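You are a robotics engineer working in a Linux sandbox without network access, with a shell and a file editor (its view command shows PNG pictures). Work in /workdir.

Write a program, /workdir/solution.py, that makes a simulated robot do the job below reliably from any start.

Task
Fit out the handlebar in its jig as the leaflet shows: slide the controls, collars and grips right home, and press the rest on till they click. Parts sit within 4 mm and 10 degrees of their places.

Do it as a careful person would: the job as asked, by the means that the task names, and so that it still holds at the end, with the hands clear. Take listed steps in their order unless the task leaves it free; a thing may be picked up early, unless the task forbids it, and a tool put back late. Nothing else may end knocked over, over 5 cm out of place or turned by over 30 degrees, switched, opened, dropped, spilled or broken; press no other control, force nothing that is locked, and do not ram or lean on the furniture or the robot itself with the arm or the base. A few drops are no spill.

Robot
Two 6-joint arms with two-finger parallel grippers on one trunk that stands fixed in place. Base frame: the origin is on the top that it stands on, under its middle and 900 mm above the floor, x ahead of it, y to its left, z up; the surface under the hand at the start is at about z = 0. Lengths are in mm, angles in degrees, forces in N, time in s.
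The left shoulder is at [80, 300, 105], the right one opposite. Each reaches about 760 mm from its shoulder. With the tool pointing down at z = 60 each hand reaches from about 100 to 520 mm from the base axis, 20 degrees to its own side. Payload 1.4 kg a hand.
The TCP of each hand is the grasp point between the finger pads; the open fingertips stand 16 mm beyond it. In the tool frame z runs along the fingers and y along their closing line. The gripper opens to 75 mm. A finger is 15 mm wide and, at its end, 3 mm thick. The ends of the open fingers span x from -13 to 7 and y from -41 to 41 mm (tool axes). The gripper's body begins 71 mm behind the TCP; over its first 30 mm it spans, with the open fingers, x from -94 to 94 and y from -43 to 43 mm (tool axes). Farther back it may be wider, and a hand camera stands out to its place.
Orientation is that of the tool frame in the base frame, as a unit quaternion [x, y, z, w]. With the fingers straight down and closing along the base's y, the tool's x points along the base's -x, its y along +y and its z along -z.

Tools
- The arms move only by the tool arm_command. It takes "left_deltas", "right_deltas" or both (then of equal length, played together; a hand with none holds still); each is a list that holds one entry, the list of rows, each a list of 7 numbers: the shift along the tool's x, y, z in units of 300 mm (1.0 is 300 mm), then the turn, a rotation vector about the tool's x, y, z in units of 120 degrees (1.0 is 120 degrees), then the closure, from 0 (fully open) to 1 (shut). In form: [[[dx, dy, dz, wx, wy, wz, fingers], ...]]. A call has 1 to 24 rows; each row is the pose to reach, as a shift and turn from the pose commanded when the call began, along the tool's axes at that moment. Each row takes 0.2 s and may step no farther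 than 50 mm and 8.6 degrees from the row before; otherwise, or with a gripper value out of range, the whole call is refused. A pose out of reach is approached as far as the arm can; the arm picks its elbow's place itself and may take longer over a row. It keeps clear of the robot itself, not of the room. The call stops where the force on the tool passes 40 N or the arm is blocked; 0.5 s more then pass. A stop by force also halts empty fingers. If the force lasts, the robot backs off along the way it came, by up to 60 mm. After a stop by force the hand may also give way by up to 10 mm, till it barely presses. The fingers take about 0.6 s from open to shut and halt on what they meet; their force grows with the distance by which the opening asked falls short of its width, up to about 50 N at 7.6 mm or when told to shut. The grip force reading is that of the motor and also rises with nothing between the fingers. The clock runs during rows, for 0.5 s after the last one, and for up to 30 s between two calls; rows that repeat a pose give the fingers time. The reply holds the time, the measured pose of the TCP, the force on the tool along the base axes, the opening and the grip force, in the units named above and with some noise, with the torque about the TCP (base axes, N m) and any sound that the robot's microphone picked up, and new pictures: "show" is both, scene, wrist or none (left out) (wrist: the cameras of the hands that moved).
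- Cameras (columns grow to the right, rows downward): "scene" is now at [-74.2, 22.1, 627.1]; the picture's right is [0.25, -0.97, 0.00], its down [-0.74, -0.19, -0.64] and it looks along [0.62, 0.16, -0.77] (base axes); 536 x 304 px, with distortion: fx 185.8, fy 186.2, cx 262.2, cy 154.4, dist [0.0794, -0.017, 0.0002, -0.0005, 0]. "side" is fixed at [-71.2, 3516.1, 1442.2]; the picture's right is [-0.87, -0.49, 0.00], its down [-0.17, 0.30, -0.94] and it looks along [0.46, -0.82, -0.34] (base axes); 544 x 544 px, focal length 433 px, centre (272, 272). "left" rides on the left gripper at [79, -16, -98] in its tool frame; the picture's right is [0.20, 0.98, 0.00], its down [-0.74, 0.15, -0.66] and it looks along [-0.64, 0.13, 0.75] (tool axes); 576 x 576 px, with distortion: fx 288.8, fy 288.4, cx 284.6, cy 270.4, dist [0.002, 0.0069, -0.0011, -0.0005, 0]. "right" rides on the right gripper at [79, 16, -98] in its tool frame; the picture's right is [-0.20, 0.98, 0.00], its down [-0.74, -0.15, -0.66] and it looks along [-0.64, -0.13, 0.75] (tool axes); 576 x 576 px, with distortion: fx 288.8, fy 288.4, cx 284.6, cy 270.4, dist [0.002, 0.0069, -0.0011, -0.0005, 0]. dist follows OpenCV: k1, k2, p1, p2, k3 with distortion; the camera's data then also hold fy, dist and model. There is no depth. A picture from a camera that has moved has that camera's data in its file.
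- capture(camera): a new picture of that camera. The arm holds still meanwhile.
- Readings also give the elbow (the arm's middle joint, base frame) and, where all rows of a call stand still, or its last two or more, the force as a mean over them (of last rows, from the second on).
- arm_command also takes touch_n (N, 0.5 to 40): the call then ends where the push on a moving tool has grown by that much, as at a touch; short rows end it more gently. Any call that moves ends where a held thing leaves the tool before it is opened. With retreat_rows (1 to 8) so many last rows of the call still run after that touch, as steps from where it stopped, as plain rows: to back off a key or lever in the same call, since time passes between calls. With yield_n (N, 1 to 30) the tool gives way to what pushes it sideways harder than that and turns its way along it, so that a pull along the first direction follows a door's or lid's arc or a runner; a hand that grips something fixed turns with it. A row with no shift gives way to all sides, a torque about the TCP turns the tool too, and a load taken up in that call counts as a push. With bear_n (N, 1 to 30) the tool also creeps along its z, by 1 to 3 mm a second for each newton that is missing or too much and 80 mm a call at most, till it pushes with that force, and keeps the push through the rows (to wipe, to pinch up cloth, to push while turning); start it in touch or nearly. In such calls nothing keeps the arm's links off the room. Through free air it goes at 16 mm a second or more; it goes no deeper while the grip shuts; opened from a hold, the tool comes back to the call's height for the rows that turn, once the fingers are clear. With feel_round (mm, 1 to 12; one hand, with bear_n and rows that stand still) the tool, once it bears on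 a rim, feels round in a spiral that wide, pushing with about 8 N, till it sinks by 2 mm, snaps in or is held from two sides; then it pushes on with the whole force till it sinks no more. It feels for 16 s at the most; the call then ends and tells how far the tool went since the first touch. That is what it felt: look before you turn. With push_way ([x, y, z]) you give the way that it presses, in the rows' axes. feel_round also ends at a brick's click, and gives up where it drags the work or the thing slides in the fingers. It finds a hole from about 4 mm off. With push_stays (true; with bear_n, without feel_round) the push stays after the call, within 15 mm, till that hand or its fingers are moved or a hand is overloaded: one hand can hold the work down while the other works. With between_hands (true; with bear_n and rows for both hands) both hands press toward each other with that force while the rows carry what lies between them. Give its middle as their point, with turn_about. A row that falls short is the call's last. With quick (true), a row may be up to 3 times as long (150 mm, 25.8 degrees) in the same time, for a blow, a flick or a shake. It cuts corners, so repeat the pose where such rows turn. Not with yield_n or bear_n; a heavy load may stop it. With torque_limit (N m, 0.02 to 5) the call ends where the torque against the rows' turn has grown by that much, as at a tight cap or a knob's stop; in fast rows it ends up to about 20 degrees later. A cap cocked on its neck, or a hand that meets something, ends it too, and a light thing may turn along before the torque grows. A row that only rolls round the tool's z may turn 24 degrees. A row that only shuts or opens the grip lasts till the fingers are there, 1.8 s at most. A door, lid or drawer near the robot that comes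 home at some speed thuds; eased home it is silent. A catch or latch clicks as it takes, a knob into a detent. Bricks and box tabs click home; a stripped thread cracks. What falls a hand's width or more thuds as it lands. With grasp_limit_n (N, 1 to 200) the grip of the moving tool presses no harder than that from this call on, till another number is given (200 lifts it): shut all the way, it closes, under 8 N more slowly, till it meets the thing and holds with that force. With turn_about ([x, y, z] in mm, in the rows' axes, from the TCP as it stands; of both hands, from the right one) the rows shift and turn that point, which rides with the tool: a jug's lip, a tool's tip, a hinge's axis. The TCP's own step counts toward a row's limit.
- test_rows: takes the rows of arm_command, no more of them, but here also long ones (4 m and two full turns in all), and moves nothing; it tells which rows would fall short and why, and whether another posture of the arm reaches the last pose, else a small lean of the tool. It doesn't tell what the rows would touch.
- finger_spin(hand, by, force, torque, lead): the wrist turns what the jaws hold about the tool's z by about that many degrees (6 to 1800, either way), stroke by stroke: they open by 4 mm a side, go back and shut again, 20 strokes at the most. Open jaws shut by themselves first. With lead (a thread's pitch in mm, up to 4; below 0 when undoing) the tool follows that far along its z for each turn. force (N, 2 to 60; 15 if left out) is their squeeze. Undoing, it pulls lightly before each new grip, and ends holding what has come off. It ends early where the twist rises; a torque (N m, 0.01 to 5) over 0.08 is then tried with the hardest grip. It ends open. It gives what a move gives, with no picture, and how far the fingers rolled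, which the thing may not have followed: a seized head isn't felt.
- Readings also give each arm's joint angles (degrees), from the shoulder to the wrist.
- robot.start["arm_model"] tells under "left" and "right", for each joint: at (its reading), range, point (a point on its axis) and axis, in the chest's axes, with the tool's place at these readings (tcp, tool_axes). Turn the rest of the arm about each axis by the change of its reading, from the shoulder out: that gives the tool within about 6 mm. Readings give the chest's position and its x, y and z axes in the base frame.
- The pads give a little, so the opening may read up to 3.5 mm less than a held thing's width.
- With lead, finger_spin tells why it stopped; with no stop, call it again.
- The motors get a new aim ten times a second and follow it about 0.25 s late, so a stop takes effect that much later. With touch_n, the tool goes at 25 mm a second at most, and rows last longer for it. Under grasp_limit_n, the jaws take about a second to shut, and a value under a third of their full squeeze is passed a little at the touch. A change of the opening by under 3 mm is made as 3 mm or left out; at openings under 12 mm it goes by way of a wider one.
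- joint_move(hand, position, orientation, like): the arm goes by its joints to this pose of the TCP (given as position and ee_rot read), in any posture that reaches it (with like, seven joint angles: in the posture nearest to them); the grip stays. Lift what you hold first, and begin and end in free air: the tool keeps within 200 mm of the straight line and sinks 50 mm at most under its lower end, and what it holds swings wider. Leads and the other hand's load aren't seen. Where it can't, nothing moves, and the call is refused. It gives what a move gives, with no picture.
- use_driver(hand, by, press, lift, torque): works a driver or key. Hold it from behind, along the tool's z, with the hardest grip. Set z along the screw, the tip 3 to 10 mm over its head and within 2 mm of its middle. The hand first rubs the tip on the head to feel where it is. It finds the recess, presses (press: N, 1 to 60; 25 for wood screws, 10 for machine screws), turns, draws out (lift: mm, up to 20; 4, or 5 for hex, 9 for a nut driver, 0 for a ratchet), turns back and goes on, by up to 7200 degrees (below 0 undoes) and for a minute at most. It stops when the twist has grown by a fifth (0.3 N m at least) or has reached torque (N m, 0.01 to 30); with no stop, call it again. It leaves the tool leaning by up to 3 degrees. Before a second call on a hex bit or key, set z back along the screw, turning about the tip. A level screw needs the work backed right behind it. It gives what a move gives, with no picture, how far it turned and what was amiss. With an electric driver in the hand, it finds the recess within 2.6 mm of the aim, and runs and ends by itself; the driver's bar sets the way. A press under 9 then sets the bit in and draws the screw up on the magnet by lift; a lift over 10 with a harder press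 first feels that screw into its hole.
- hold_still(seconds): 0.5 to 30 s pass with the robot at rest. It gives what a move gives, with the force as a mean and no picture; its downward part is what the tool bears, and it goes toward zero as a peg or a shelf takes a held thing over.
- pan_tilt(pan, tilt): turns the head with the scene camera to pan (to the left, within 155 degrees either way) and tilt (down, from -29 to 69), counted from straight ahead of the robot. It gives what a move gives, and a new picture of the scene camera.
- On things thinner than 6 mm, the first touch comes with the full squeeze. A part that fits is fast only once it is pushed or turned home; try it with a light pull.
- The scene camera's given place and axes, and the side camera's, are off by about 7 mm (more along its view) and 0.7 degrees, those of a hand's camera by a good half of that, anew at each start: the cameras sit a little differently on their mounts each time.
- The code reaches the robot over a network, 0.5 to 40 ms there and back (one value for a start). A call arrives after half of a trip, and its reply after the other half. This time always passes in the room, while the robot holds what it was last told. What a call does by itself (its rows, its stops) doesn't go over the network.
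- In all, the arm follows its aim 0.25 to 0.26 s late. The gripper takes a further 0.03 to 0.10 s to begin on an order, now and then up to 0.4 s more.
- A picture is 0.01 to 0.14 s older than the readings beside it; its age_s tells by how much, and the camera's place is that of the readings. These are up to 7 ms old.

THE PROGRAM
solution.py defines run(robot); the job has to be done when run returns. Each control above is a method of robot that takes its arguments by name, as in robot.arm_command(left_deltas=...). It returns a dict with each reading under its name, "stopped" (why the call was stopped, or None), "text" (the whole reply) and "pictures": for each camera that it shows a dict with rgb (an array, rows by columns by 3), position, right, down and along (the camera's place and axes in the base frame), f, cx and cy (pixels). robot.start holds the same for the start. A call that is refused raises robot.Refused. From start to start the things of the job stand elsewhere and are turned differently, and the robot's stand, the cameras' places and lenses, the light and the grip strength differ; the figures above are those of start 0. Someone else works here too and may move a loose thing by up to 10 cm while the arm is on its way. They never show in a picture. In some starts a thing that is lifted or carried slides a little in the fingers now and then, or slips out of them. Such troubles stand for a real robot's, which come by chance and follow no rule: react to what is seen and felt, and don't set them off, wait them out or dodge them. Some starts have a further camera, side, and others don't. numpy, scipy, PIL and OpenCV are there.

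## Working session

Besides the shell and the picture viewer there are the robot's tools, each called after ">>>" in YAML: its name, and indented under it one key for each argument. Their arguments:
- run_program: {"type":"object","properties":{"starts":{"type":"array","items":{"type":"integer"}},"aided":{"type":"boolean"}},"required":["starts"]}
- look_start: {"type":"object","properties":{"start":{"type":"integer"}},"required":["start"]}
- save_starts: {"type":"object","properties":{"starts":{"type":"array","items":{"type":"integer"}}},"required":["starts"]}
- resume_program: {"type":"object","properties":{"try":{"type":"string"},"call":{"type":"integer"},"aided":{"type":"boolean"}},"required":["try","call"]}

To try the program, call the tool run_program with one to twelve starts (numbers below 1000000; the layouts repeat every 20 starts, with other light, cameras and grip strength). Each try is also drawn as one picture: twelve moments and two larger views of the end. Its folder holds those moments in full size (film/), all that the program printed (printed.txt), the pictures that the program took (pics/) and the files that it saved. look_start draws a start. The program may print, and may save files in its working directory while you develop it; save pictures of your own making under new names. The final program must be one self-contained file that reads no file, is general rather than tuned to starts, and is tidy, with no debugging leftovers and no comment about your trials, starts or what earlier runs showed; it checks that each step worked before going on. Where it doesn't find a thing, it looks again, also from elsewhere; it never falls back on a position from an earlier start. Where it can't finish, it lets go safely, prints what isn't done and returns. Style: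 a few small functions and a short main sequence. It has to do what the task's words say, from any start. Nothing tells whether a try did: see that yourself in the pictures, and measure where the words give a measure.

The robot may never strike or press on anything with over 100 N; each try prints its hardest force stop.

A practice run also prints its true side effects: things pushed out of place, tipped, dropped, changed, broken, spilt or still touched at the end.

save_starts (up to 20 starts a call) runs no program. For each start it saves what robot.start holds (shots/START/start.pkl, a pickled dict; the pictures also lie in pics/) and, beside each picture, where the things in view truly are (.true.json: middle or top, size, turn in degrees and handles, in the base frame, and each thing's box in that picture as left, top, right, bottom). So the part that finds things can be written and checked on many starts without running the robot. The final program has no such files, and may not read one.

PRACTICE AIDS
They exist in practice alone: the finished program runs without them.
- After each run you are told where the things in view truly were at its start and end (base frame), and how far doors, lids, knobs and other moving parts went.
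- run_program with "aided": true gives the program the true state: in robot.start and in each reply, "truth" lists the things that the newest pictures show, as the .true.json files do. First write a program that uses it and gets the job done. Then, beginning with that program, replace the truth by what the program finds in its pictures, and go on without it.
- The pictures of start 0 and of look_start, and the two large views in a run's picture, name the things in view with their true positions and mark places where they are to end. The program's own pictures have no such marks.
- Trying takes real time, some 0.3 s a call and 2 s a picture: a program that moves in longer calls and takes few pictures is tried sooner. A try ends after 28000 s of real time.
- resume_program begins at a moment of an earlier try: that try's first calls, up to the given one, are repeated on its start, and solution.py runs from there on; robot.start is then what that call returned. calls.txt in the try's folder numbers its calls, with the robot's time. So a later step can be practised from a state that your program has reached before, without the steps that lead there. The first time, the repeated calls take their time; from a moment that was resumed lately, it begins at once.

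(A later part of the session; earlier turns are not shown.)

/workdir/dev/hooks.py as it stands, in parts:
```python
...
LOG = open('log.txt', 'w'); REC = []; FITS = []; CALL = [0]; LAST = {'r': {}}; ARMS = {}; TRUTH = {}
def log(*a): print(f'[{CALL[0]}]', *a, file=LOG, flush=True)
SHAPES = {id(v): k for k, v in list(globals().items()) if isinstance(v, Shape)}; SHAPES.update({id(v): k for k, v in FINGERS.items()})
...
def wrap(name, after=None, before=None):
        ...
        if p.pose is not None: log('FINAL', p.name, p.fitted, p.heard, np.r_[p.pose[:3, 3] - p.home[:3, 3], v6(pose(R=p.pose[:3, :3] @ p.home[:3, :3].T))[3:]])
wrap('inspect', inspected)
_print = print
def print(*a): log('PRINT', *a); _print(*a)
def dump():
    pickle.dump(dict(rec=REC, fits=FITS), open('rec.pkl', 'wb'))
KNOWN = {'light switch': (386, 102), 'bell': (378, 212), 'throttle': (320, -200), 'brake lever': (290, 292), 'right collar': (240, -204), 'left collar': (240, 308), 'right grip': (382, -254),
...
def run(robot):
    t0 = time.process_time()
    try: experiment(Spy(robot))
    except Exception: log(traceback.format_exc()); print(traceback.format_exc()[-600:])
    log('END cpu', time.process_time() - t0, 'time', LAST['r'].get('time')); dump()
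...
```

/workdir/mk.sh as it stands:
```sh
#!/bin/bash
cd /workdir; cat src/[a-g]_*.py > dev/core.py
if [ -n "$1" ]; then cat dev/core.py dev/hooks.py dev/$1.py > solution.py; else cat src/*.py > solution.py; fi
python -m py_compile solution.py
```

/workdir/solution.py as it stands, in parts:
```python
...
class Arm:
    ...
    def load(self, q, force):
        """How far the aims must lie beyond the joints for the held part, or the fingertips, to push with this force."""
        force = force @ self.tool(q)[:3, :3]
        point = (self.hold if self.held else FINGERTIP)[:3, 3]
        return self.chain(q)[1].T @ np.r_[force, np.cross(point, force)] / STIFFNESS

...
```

```bash
cd /workdir && cat src/e_looking.py src/g_main.py
```

```text
# ---------------------------------------------------------------- looking

FIELD = np.dstack(np.mgrid[-110:170:4, -440:440:4])      # where things are looked for


def scenery(parts, but=None):
    return [(JIG, np.eye(4))] + [(part.shape, part.pose) for part in parts if part.pose is not None and part is not but]


class View(Picture):
    """A new picture of an arm's camera, with the camera's pose in the world."""

    def __init__(self, arm):
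        super().__init__(play({arm: [arm.aim]}, wait=1, show="wrist")["pictures"][arm.side])
        self.camera = arm.tool() @ arm.mount
        self.hand = [(shape, inv(arm.mount) @ T) for shape, T in hand(arm.opening)]

    def blockers(self, things):
        return self.hand + [(shape, inv(self.camera) @ T) for shape, T in things]

    def shown(self, shape, T, things):
        """How much of the outline of a shape at T is in plain view."""
        return len(self.visible([(shape, np.eye(4))], inv(self.camera) @ T, self.blockers(things))[0])

    def measure(self, shape, guess, spread, things):
        """The pose of a shape near the guess, and how well the picture bears it out."""
        T, _, quality = self.fit([(shape, np.eye(4))], inv(self.camera) @ guess, spread, self.blockers(things))
        return self.camera @ T, quality


def coverage(views, maps, points, yaws):
    """For each yaw and each place of the field, the mean of the views' maps (value, weight) at the points."""
    votes = np.zeros((len(yaws), *FIELD.shape[:2], 2), np.float32)
    for point in points:
        level, plane = np.dstack([FIELD, np.full(FIELD.shape[:2], point[2])]), 0
        for view, values in zip(views, maps):
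            seen = carry(inv(view.camera), level).astype(np.float32)
            weight = (seen[..., 2:] > 30) / (1 + (seen[..., 2:] / 300) ** 4) / len(points)
            plane = plane + weight * cv2.remap(values, view.project(seen).astype(np.float32), None, cv2.INTER_LINEAR)
        for layer, yaw in zip(votes, yaws):
            layer += np.roll(plane, -np.int32(np.round(carry(turn("z", yaw), point)[:2] / 4)), (0, 1))
    return votes[..., 0] / (votes[..., 1] + 0.3)


def spot(views, colours, width, lying, yaws, things, count):
    """Scores and poses at which a thing's coloured points fall best on their colours; the first yaw is the likeliest."""
    masks = [view.uncovered(view.blockers(things)) for view in views]
    apart = abs((yaws[:, None] - yaws + 180) % 360 - 180)
    score, found = (1 - apart[0] / 600)[:, None, None], []
    for points, colour in colours:
        maps = [np.dstack([view.likeness(colour, width) * mask, mask]) for view, mask in zip(views, masks)]
        score = score * coverage(views, maps, carry(lying, points), yaws) ** (1 / len(colours))
    for _ in range(count):
        k, i, j = np.unravel_index(score.argmax(), score.shape)
        found.append((score[k, i, j], pose((*FIELD[i, j], 0)) @ turn("z", yaws[k]) @ lying))
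        score[apart[k] <= 30, max(i - 4, 0):i + 5, max(j - 4, 0):j + 5] = 0
    return found


def find_jig(arm, view):
    """Moves the world's origin to the jig, if the picture shows it."""
    yaws = np.array(sorted(range(-40, 41, 4), key=abs))
    fits = [view.measure(JIG, T, doubt(10, 3), []) for _, T in spot([view], JIG_COLOURS, 301, np.eye(4), yaws, [], 4)]
    T, quality = max(fits, key=lambda fit: fit[1])
    if quality > 0.55 and view.shown(JIG, T, []) > 300:
        origin = pose((*T[:2, 3], 0)) @ turn("z", heading(T))
        arm.base, arm.located = inv(origin) @ arm.base, True


def find(part, views, parts, turned):
    """Looks for the part on the mat, by its colours and then by its outline. Returns whether it is there."""
    things, best, part.pose = scenery(parts, part), 0, None
    yaws = heading(part.home) + turned + np.array(sorted(range(-90, 91, 15), key=abs))
    colours = [(skin[RANDOM.choice(len(skin), 24)], colour) for skin, colour in zip(part.shape.skins, part.colours)]
    width = 2 * max(int(np.ptp(part.shape.skins[0], axis=0).min()), 8) + 5
    for score, guess in spot(views, colours, width, part.lying, yaws, things, 30):
        if score < max(0.12, 1.1 * best):
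            break
        nearest = sorted(views, key=lambda view: -view.shown(part.shape, guess, things))[:3]
        fits = [view.measure(part.shape, guess, part.unsure(5, 10), things) for view in nearest]
        weights = np.array([quality ** 4 + 1e-6 for _, quality in fits])
        quality = np.average([quality for _, quality in fits], weights=weights)
        merit = score * quality ** 2 * (0.3 if part.on_bar and guess[1, 3] * part.way[1] > 60 else 1)
        if quality > 0.5 and merit > best:
            part.pose, best = guess @ twist(np.average([between(guess, T) for T, _ in fits], 0, weights)), merit
    return part.pose is not None


def see_jig(arm, view, parts):
    """Corrects the arm's flaws by the view, if it shows enough of the jig."""
    jig, *others = scenery(parts)
    if view.shown(*jig, others) > 120 and arm.learn(view, [jig], view.blockers(others), 0) < 0.5:
        arm.learn(view, [jig], view.blockers(others), 1)
    view.camera = arm.tool() @ arm.mount


def see_held(arm, view, parts):
    """Corrects the hold on the part in the hand, in which it may have slid."""
    part = arm.held
    if arm.opening < arm.width - 8:
        arm.held, part.pose = None, part.pose if part.engaged() else None
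        raise Setback(f"the {part.name} slipped out of the fingers")
    shape, guess = rubber(arm.opening) if part.soft else part.shape, arm.tool() @ arm.hold
    near, far = (view.measure(shape, guess, spread, scenery(parts, part))
                 for spread in (doubt(1.2, 0.4 if part.round else 1.5), doubt(5, 8)))
    T, quality = far if far[1] > near[1] + 0.2 else near
    part.pose = T if quality > 0.45 else guess
    arm.hold = inv(arm.tool()) @ part.pose


def look(arm, parts):
    """Takes a view and learns from it where the hand and the part in it are."""
    view = View(arm)
    if arm.held:
        arm.held.pose = arm.tool() @ arm.hold
    see_jig(arm, view, parts)
    if arm.held:
        see_held(arm, view, parts)
    return view


def see_part(arm, part, guess, spread, parts):
    """Takes a view and measures a part that is not in the hand. Returns whether it is near the guess."""
    T, quality = look(arm, parts).measure(part.shape, guess, spread, scenery(parts, part))
    if quality > 0.45:
        part.pose = T
    return quality > 0.45


# ---------------------------------------------------------------- the job

def hand_for(part, arms):
    """The arm that holds the part, else the one at its end of the bar, else the one on whose side it lies."""
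    side = -part.way[1] if part.on_bar else carry(inv(arms[0].base), part.pose[:3, 3])[1]
    return max(arms, key=lambda arm: (arm.held is part, arm.outward * side))


def recover(arm, parts):
    """Frees the hand after a setback. It keeps hold of a part, and stays where that part is already on."""
    play({arm: arm.course([arm.q], 15)}, wait=1)
    if arm.held:
        with suppress(Setback):
            look(arm, parts)
    if not arm.held:
        arm.grip(max(arm.asked, arm.width + 10))
    if not (arm.held and arm.held.engaged()):
        withdraw(arm)


def persist(arms, step, parts):
    """Does one step, and after a setback goes on from how things stand. Returns whether it is done."""
    team = []
    for _ in range(6):
        try:
            for arm in team:
                recover(arm, parts)
            if any(part.pose is None for part in step):
                park(arms, parts)
                survey([arm for arm in arms if not arm.held], parts)
            if any(part.pose is None for part in step):
                print(f"The {step[0].name} is not to be found.")
                return False
            team = [hand_for(part, arms) for part in step]
            park([arm for arm in arms if arm not in team], parts)
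            fit(team, step, parts)
            return True
        except Setback as setback:
            print(f"Setback: {setback}.")
    return False


def put_away(arm, parts):
    """Frees the hand of a part that could not be fitted: it stays on the jig, or goes back to where it lay."""
    recover(arm, parts)
    if arm.held and not arm.held.engaged():
        travel(arm, shifted(arm.held.taken_at, UP * HOVER) @ inv(arm.hold), parts)
        align(arm, shifted(arm.held.taken_at, UP * 15), parts)
        arm.move(arm.held.taken_at @ inv(arm.hold), pace=4)
    if arm.held:
        arm.grip(arm.width + 7)
        arm.held = None
        withdraw(arm)


def inspect(arms, parts):
    """Looks once more whether each fitted part still sits in its place."""
    views = [view for arm in arms for view in tour(arm, parts)]
    for part in filter(lambda part: part.fitted, parts):
        things = scenery(parts, part)
        view = max(views, key=lambda view: view.shown(part.shape, part.home, things))
        part.pose, quality = view.measure(part.shape, part.home, doubt(2, 4), things)
        part.fitted = quality > 0.4 and part.seated()


def run(robot):
    arms, parts = [Arm(robot, side) for side in ("right", "left")], leaflet()
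    try:
        survey(arms, parts)
        if not all(persist(arms, step, parts) for step in steps(parts)):
            for arm in arms:
                put_away(arm, parts)
        park(arms, parts)
        inspect(arms, parts)
    except Setback as setback:
        print(f"Giving up: {setback}.")
    missing = [part.name for part in parts if not part.fitted]
    print("Not fitted: " + ", ".join(missing) if missing else "All parts are fitted.")
```

```bash
cd /workdir && cat src/f_job.py; cat dev/sim.py
```

```text
# ---------------------------------------------------------------- moving among the things

HOVER = 32           # height over its hold from which the hand comes down on a part
LOOKOUTS = [(-25, 170, 81, -75, 30), (-30, 100, 111, -10, 22), (-20, 230, 96, 0, 20)]


def station(arm, x, y, z, yaw, lean):
    """A pose of the tool; y and yaw count toward the arm's own side."""
    return pose((x, y * arm.outward, z)) @ pointing(yaw * arm.outward, lean)


def obstacles(parts, but):
    return cKDTree(np.concatenate([carry(T, shape.skin) for shape, T in scenery(parts, but)]))


def clearances(arm, tools, opening, tree):
    """For each tool pose the least gap, up to 20 mm, between the hand with what it holds and anything else."""
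    solids = hand(opening) + [(CAMERA, arm.mount)] + ([(arm.held.shape, arm.hold)] if arm.held else [])
    points = np.concatenate([carry(T, shape.skin[::7 if shape is PALM else 2]) for shape, T in solids])
    points = np.array([carry(T, points) for T in tools])
    height = points[..., 2] - MAT
    gaps = tree.query(points, distance_upper_bound=20)[0], height, AHEAD + height / 5 - points[..., 0]
    return np.min(gaps, axis=(0, 2)).clip(max=20)


def travel(arm, goal, parts):
    """Takes the tool to the goal by the first way that is clear: direct, or up, over and down."""
    def over(q, height, ahead):
        T = arm.tool(q)
        return arm.joints(pose((min(T[0, 3], ahead), T[1, 3], max(T[2, 3], height)), T[:3, :3]), q)
    end, tree, ways = arm.joints(goal), obstacles(parts, arm.held), []
    for height, ahead in [(height, x) for height in (MAT, -20, 20, 50, 80, 110) for x in (AHEAD, 70)]:
        stops = [arm.q, over(arm.q, height, ahead), over(end, height, ahead), end]
        path = np.concatenate([arm.line(first, last) for first, last in zip(stops, stops[1:])])
        tools = np.array([arm.tool(q) for q in path])
        gaps = clearances(arm, tools, max(arm.opening, arm.asked), tree)
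        wanted = np.min([gaps[i] + norm(tools[:, :3, 3] - tools[i, :3, 3], axis=1) / 4 for i in (0, -1)], 0).clip(max=18)
        ways.append((np.maximum(wanted - 1 - gaps, 0).sum(), gaps, path))
        if ways[-1][0] == 0:
            break
    _, gaps, path = min(ways, key=lambda way: way[0])
    if gaps.min() < min(gaps[0], gaps[-1], 8) - 3:
        raise Setback("there is no clear way for the hand")
    arm.follow(path, np.where(gaps < 17, 12, 30))


def withdraw(arm):
    arm.move(shifted(arm.tool(), UP * 25 - arm.tool()[:3, 2] * 15))


def park(arms, parts):
    for arm in arms:
        goal = arm.base @ station(arm, 230, 340, 180, -20, 20)
        if not arm.held and norm(between(arm.tool(), goal)[:3]) > 30:
            travel(arm, goal, parts)


# ---------------------------------------------------------------- finding everything

def locate(arm):
    """Looks for the jig from high up, from one place after another. Returns the view that shows it."""
    arm.move(arm.base @ station(arm, 230, 300, 190, 0, 20), pace=25)
    for y in (50, 170, -40, 290):
        arm.move(arm.base @ station(arm, 215, y, 205, -20, 25), pace=30)
        view = View(arm)
        find_jig(arm, view)
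        if arm.located:
            see_jig(arm, view, [])
            return view
    raise Setback("the jig is not to be seen")


def tour(arm, parts, aside=0):
    views = [] if arm.located else [locate(arm)]
    for x, y, *rest in LOOKOUTS:
        travel(arm, station(arm, x + aside, y + aside, *rest), parts)
        views.append(look(arm, parts))
    park([arm], parts)
    return views


def survey(arms, parts):
    """Finds the parts whose places aren't known, the coloured ones first; for any that is missing it looks again."""
    views = []
    for aside in (0, 35):
        views += [view for arm in arms for view in tour(arm, parts, aside)]
        for part in sorted(parts, key=lambda part: np.ptp(part.colours[0]) < 0.1):
            if part.pose is None and not find(part, views, parts, 0) and aside:
                find(part, views, parts, 180)
        if all(part.pose is not None for part in parts):
            return


# ---------------------------------------------------------------- picking

def plan_hold(arm, part, parts):
    """The hold, its width and the part's final pose that leave the most room at both ends, and a view of the part."""
    def room(T, away, opening, force):
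        leeway = min(arm.leeway(T, force), arm.leeway(shifted(T, away))) - 2
        return min(leeway, clearances(arm, [T, shifted(T, away)], min(opening, OPEN), tree).min()) if leeway > 0 else 0

    def in_view(T):
        eye = inv(T @ arm.mount)
        blockers = [(shape, eye @ at) for shape, at in scenery(parts, part)]
        return 1 - hidden(carry(eye @ part.pose, part.shape.skin[::5]), blockers).mean()
    tree, plans, part.pose = obstacles(parts, part), [], part.levelled()
    for rank, (hold, width) in enumerate(part.holds):
        first = min(room(part.pose @ hold, UP * HOVER, width + 16, np.zeros(3)), 7)
        first *= in_view(shifted(part.pose @ hold, UP * HOVER)) * (0.2 + in_view(part.pose @ hold))
        for spin in range(0, 360, 30) if part.round and first > 0 else [0]:
            home = part.home @ turn("z", spin)
            second = min(room(home @ hold, -part.way * (part.entry + 15), width + 6, part.way * 30 * part.clicks), 5)
            if first > 0 and second > 0:
                plans.append((np.log(first * second) - rank / len(part.holds) / 2 - (spin > 0), hold, width, home))
    if not plans:
        raise Setback(f"there is no room to take the {part.name}")
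    return max(plans, key=lambda plan: plan[0])[1:]


def reach_for(arm, part, hold, parts):
    """Brings the open fingers round the part. They come down only once they are seen to be right above it."""
    travel(arm, shifted(part.pose @ hold, UP * HOVER), parts)
    for _ in range(3):
        if not see_part(arm, part, part.levelled(), part.unsure(7, 10), parts):
            part.pose = part.pose if part.engaged() else None
            raise Setback(f"the {part.name} is not where it was")
        above = shifted(part.pose @ hold, UP * HOVER)
        off = norm(between(arm.tool(), above)[:3])
        if off > 2.5:
            arm.move(above, pace=6)
        if off < 10:
            break
    for attempt in range(3):
        arm.move(part.pose @ hold, pace=6, shake=1.3 * (attempt > 1))
        see_part(arm, part, part.levelled(), part.unsure(2.5, 3), parts)
        if norm(between(arm.tool(), part.pose @ hold)[:3]) < 2:
            break


def pick(arm, part, parts):
    hold, arm.width, part.home = plan_hold(arm, part, parts)
    arm.asked = min(arm.width + 16, OPEN)
    reach_for(arm, part, hold, parts)
    arm.grip(0, grasp_limit_n=7 if part.soft else 200)
    if abs(arm.opening - arm.width + 1.5) > 4:
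        raise Setback(f"the fingers missed the {part.name}")
    arm.held, arm.hold = part, inv(arm.tool()) @ part.pose
    arm.hold[1, 3] = inv(hold)[1, 3]
    if not part.engaged():
        part.taken_at = part.pose
        arm.move(shifted(arm.tool(), UP * HOVER))
    look(arm, parts)


# ---------------------------------------------------------------- fitting

def align(arm, target, parts):
    """Brings the held part to the target in free air, by eye."""
    part = arm.held
    for attempt in range(4):
        arm.move(target @ inv(arm.hold), pace=6, shake=1.5 * (attempt > 0))
        look(arm, parts)
        miss = carry(part.pose, part.nose) - carry(target, part.nose)
        if norm(np.cross(miss, part.way)) < 1 and norm(between(part.pose, target)[3:]) < 0.035:
            return


def pushing(arm, target, force, pace, shake=0.0):
    """The course that takes the held part toward the target, pushing with this force."""
    return {arm: arm.course(arm.way_to(target @ inv(arm.hold)), pace, force, shake)}


def thread(arm, part, parts, attempt):
    """Puts the held part over the bar's end; later attempts aim a little to each side."""
    aside = [(0, 0, 0), (0, 0, 0), (0, 0, 1.5), (0, 0, -1.5), (1.5, 0, 0), (-1.5, 0, 0)][attempt]
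    align(arm, shifted(part.before_home(part.entry + 7), aside), parts)
    play(pushing(arm, shifted(part.before_home(max(part.entry - 4, 1)), aside), 2 * part.way, 6, shake=1.6), wait=2)


def insert(arm, part, parts, attempt):
    """Dips a corner of the held part past the socket's rim, draws it against the rim's wall and sets the part level."""
    def dipped(corner):
        slope, nose = np.minimum(1.5 / foot, 0.1) * corner, carry(part.home, part.nose)
        return pose(nose + UP * (RIM - 1.5)) @ twist((0, 0, 0, -slope[1], slope[0], 0)) @ pose(-nose) @ part.home

    def room(corner):
        T = shifted(dipped(corner), UP * 6) @ inv(arm.hold)
        return min(arm.leeway(T) - 3, clearances(arm, [T], arm.opening, tree)[0])
    foot, tree = part.shape.skin[part.shape.skin[:, 2] < part.nose[2] + 0.1, :2].max(0), obstacles(parts, part)
    corner = sorted([(1, 1), (1, -1), (-1, 1), (-1, -1)], key=room, reverse=True)[attempt % 4]
    T, wall = dipped(corner), np.r_[corner, 0] * (-1 if part.shape is COVER else 1)
    align(arm, shifted(T, UP * 11 - 2 * wall), parts)
    play(pushing(arm, shifted(T, -2 * wall), -UP, 3), wait=1)
    play(pushing(arm, shifted(T, wall), 2.2 * wall - 2 * UP, 4, shake=1.5))
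    play(pushing(arm, part.before_home(1.2), wall - 4 * UP, 3, shake=1.6), wait=1)


def engage(arm, part, parts):
    """Gets the held part on the bar or into its socket."""
    travel(arm, part.before_home(part.entry + 20) @ inv(arm.hold), parts)
    look(arm, parts)
    for attempt in range(6):
        (thread if part.on_bar else insert)(arm, part, parts, attempt)
        look(arm, parts)
        if part.engaged():
            return
    raise Setback(f"the {part.name} does not go on")


def slide(arm, part, parts):
    """Slides the held part along the bar till it is home, pushing harder where it sticks."""
    force = 2
    while force < 13:
        left = part.shortfall()
        goal = max(left - (14 if left > part.entry - 10 else 48), 0)
        force = force if goal else max(force, 5)
        play(pushing(arm, part.before_home(goal), force * part.way, 8, shake=1.5 * (force > 2)), wait=2)
        look(arm, parts)
        if not goal and part.shortfall() < 1.8:
            return
        if not goal or part.shortfall() > (left + goal) / 2:
            force += 2.5
    if not part.seated():
        raise Setback(f"the {part.name} sticks on the bar")


def clicked(step):
    return sum(part.heard for part in step) >= sum(part.clicks for part in step)


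def press(arms, step):
    """Presses the held parts harder and harder till they click. Two hands take turns, one backing the other."""
    for force, backing in ((11, 5), (16, 10), (21, 15), (25, 19), (36, 24), (42, 24)):
        for leader in arms:
            if not clicked(step):
                forces = {arm: (force if arm is leader else backing) * arm.held.way for arm in arms}
                with suppress(Setback):
                    play({arm: arm.course([arm.q], 5 if force < 30 else 20, forces[arm]) for arm in arms}, wait=2)


def ease(arms):
    """Takes the strain off the arms but for a light push, so that they stay put when the fingers open."""
    play({arm: pushing(arm, arm.held.home, 2 * arm.held.way, 12)[arm] for arm in arms}, wait=2)


def let_go(arm, parts):
    """Opens the fingers, draws back, and looks whether the part sits in its place."""
    arm.grip(arm.width + 7)
    part, arm.held = arm.held, None
    withdraw(arm)
    part.fitted = see_part(arm, part, part.home, doubt(2, 4), parts) and part.seated()


def fit(arms, step, parts):
    """Fits the parts of a step, one for each of these arms, going on from wherever they are."""
    for arm, part in zip(arms, step):
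        if not arm.held:
            pick(arm, part, parts)
        if not part.engaged():
            engage(arm, part, parts)
    if part.clicks:
        press(arms, step)
    else:
        slide(arm, part, parts)
    ease(arms)
    if part.on_bar and not clicked(step):
        raise Setback("the end caps have not clicked")
    for arm in arms:
        let_go(arm, parts)
    if not clicked(step) or not all(part.fitted for part in step):
        part.fitted = False
        raise Setback(f"the {part.name} is not home")
# offline kinematic stand-in: perfect arm, no pictures; checks planning only.  usage: sim.py exp [start]
import pickle,time,sys,os
os.chdir('/tmp')
exec(open('/workdir/dev/core.py').read())
class R:
    start=pickle.load(open('/workdir/shots/%s/start.pkl'%(sys.argv[2] if len(sys.argv)>2 else 0),'rb')); Refused=Exception
_course=Arm.course; ROWS=[0]; N=[0]
def course(s,path,pace,force=np.zeros(3),shake=0):
    c=_course(s,path,pace,force,shake); s.next=np.array(path[-1]); P=[s.chain(a)[0] for a in [s.aim,*c]]; ROWS[0]+=len(c)+5; N[0]+=1+len(c)//22
    st=np.array([between(A,B) for A,B in zip(P,P[1:])]); assert norm(st[:,:3],axis=1).max()<50 and norm(st[:,3:],axis=1).max()<0.15,st
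    m=np.degrees(np.minimum(c-s.limits[:,0],s.limits[:,1]-c).min(0))
    if m.min()<0.1: print('   AT LIMIT',m,force)
    if norm(force)==36 and VERB: print('   36N load deg',np.degrees(s.load(s.next,force)),'margin',m)
    if np.ndim(pace) and VERB: print('   travel',s.side,len(c),'rows top',max(s.tool(q)[2,3] for q in path).round(),'to',s.tool(s.next)[:3,3],round(s.leeway(s.tool(s.next))))
    s.f=norm(force); return c
Arm.course=course; VERB='-v' in sys.argv
def play(courses,wait=0,**o):
    for a,c in courses.items():
        a.aim=c[-1]; a.q=getattr(a,'next',a.q); a.opening=a.asked or a.width-1.5
        if a.held and getattr(a,'f',0)>=30: a.held.heard=1
class View:
    def __init__(s,arm): ROWS[0]+=4; N[0]+=1
    def measure(s,shape,guess,*a): return guess,1
    def shown(s,*a): return 1
def see_jig(*a): pass
def find_jig(arm,view): arm.base=pose((-250,-70,TABLE)); arm.located=True
def find(p,*a): p.pose=pose(np.r_[np.subtract(KNOWN[p.name],(250,70)),0],p.home[:3,:3])@p.lying; return True
exec(open('/workdir/dev/hooks.py').read()); exec(open(f'/workdir/dev/{sys.argv[1]}.py').read())
def log(*a):
    if a[0] in('PLAN','SETBACK in'): _print('t%.0f n%d'%(ROWS[0]*0.2,N[0]),*a)
t0=time.time(); experiment(R); print('sim s',ROWS[0]*0.2,'calls',N[0],'cpu',time.time()-t0)
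```

```bash
cd /workdir && python - <<'E'
s=open('dev/hooks.py').read()
s=s.replace("def log(*a): print(f'[{CALL[0]}]', *a, file=LOG, flush=True)","_print = print\ndef log(*a): _print(f'[{CALL[0]}]', *a, file=LOG, flush=True)")
s=s.replace("wrap('inspect', inspected)\n_print = print\n","wrap('inspect', inspected)\n")
s=s.replace("except Exception: log(traceback.format_exc()); print(traceback.format_exc()[-600:])","except Exception: log(traceback.format_exc()); _print(traceback.format_exc()[-200:])")
s=s.replace("def print(*a): log('PRINT', *a); _print(*a)","def print(*a):\n    log('PRINT', *a)\n    if not str(a[0]).startswith('Setback'): _print(*a)")
open('dev/hooks.py','w').write(s)
E
./mk.sh full && cat > dev/smoke.py <<'E'
# runs solution.py against a fake robot that replays start readings: catches hook errors only
import pickle,os,sys,numpy as np
os.chdir('/tmp')
g={'__name__':'sol'}; exec(open('/workdir/solution.py').read(),g)
st=pickle.load(open('/workdir/shots/0/start.pkl','rb'))
class R:
    start=st
    class Refused(Exception): pass
    def arm_command(s,**k): return dict(st,stopped=None,text='time: 1\nfoo')
    def joint_move(s,**k): return dict(st,stopped=None,text='time: 1\nfoo')
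g['run'](R()); print(open('/tmp/log.txt').read()[-1500:] if os.path.exists('/tmp/log.txt') else '')
E
export OMP_NUM_THREADS=1 OPENBLAS_NUM_THREADS=1; python dev/smoke.py
```

```text
Giving up: the hand met something on its way.
Not fitted: light switch, bell, throttle, brake lever, right collar, left collar, right grip, left grip, right end cap, left end cap, display, cover, key, lamp, right signal, left signal
[0] >> survey
[1] TEXT arm_c foo F [-0.6, 0.4, 0.7] [-0.5, -0.1, -0.5]
[1] SETBACK in survey the hand met something on its way
[1] PRINT Giving up: the hand met something on its way.
[1] PRINT Not fitted: light switch, bell, throttle, brake lever, right collar, left collar, right grip, left grip, right end cap, left end cap, display, cover, key, lamp, right signal, left signal
[1] END cpu 0.27501214100000004 time 0.0
```

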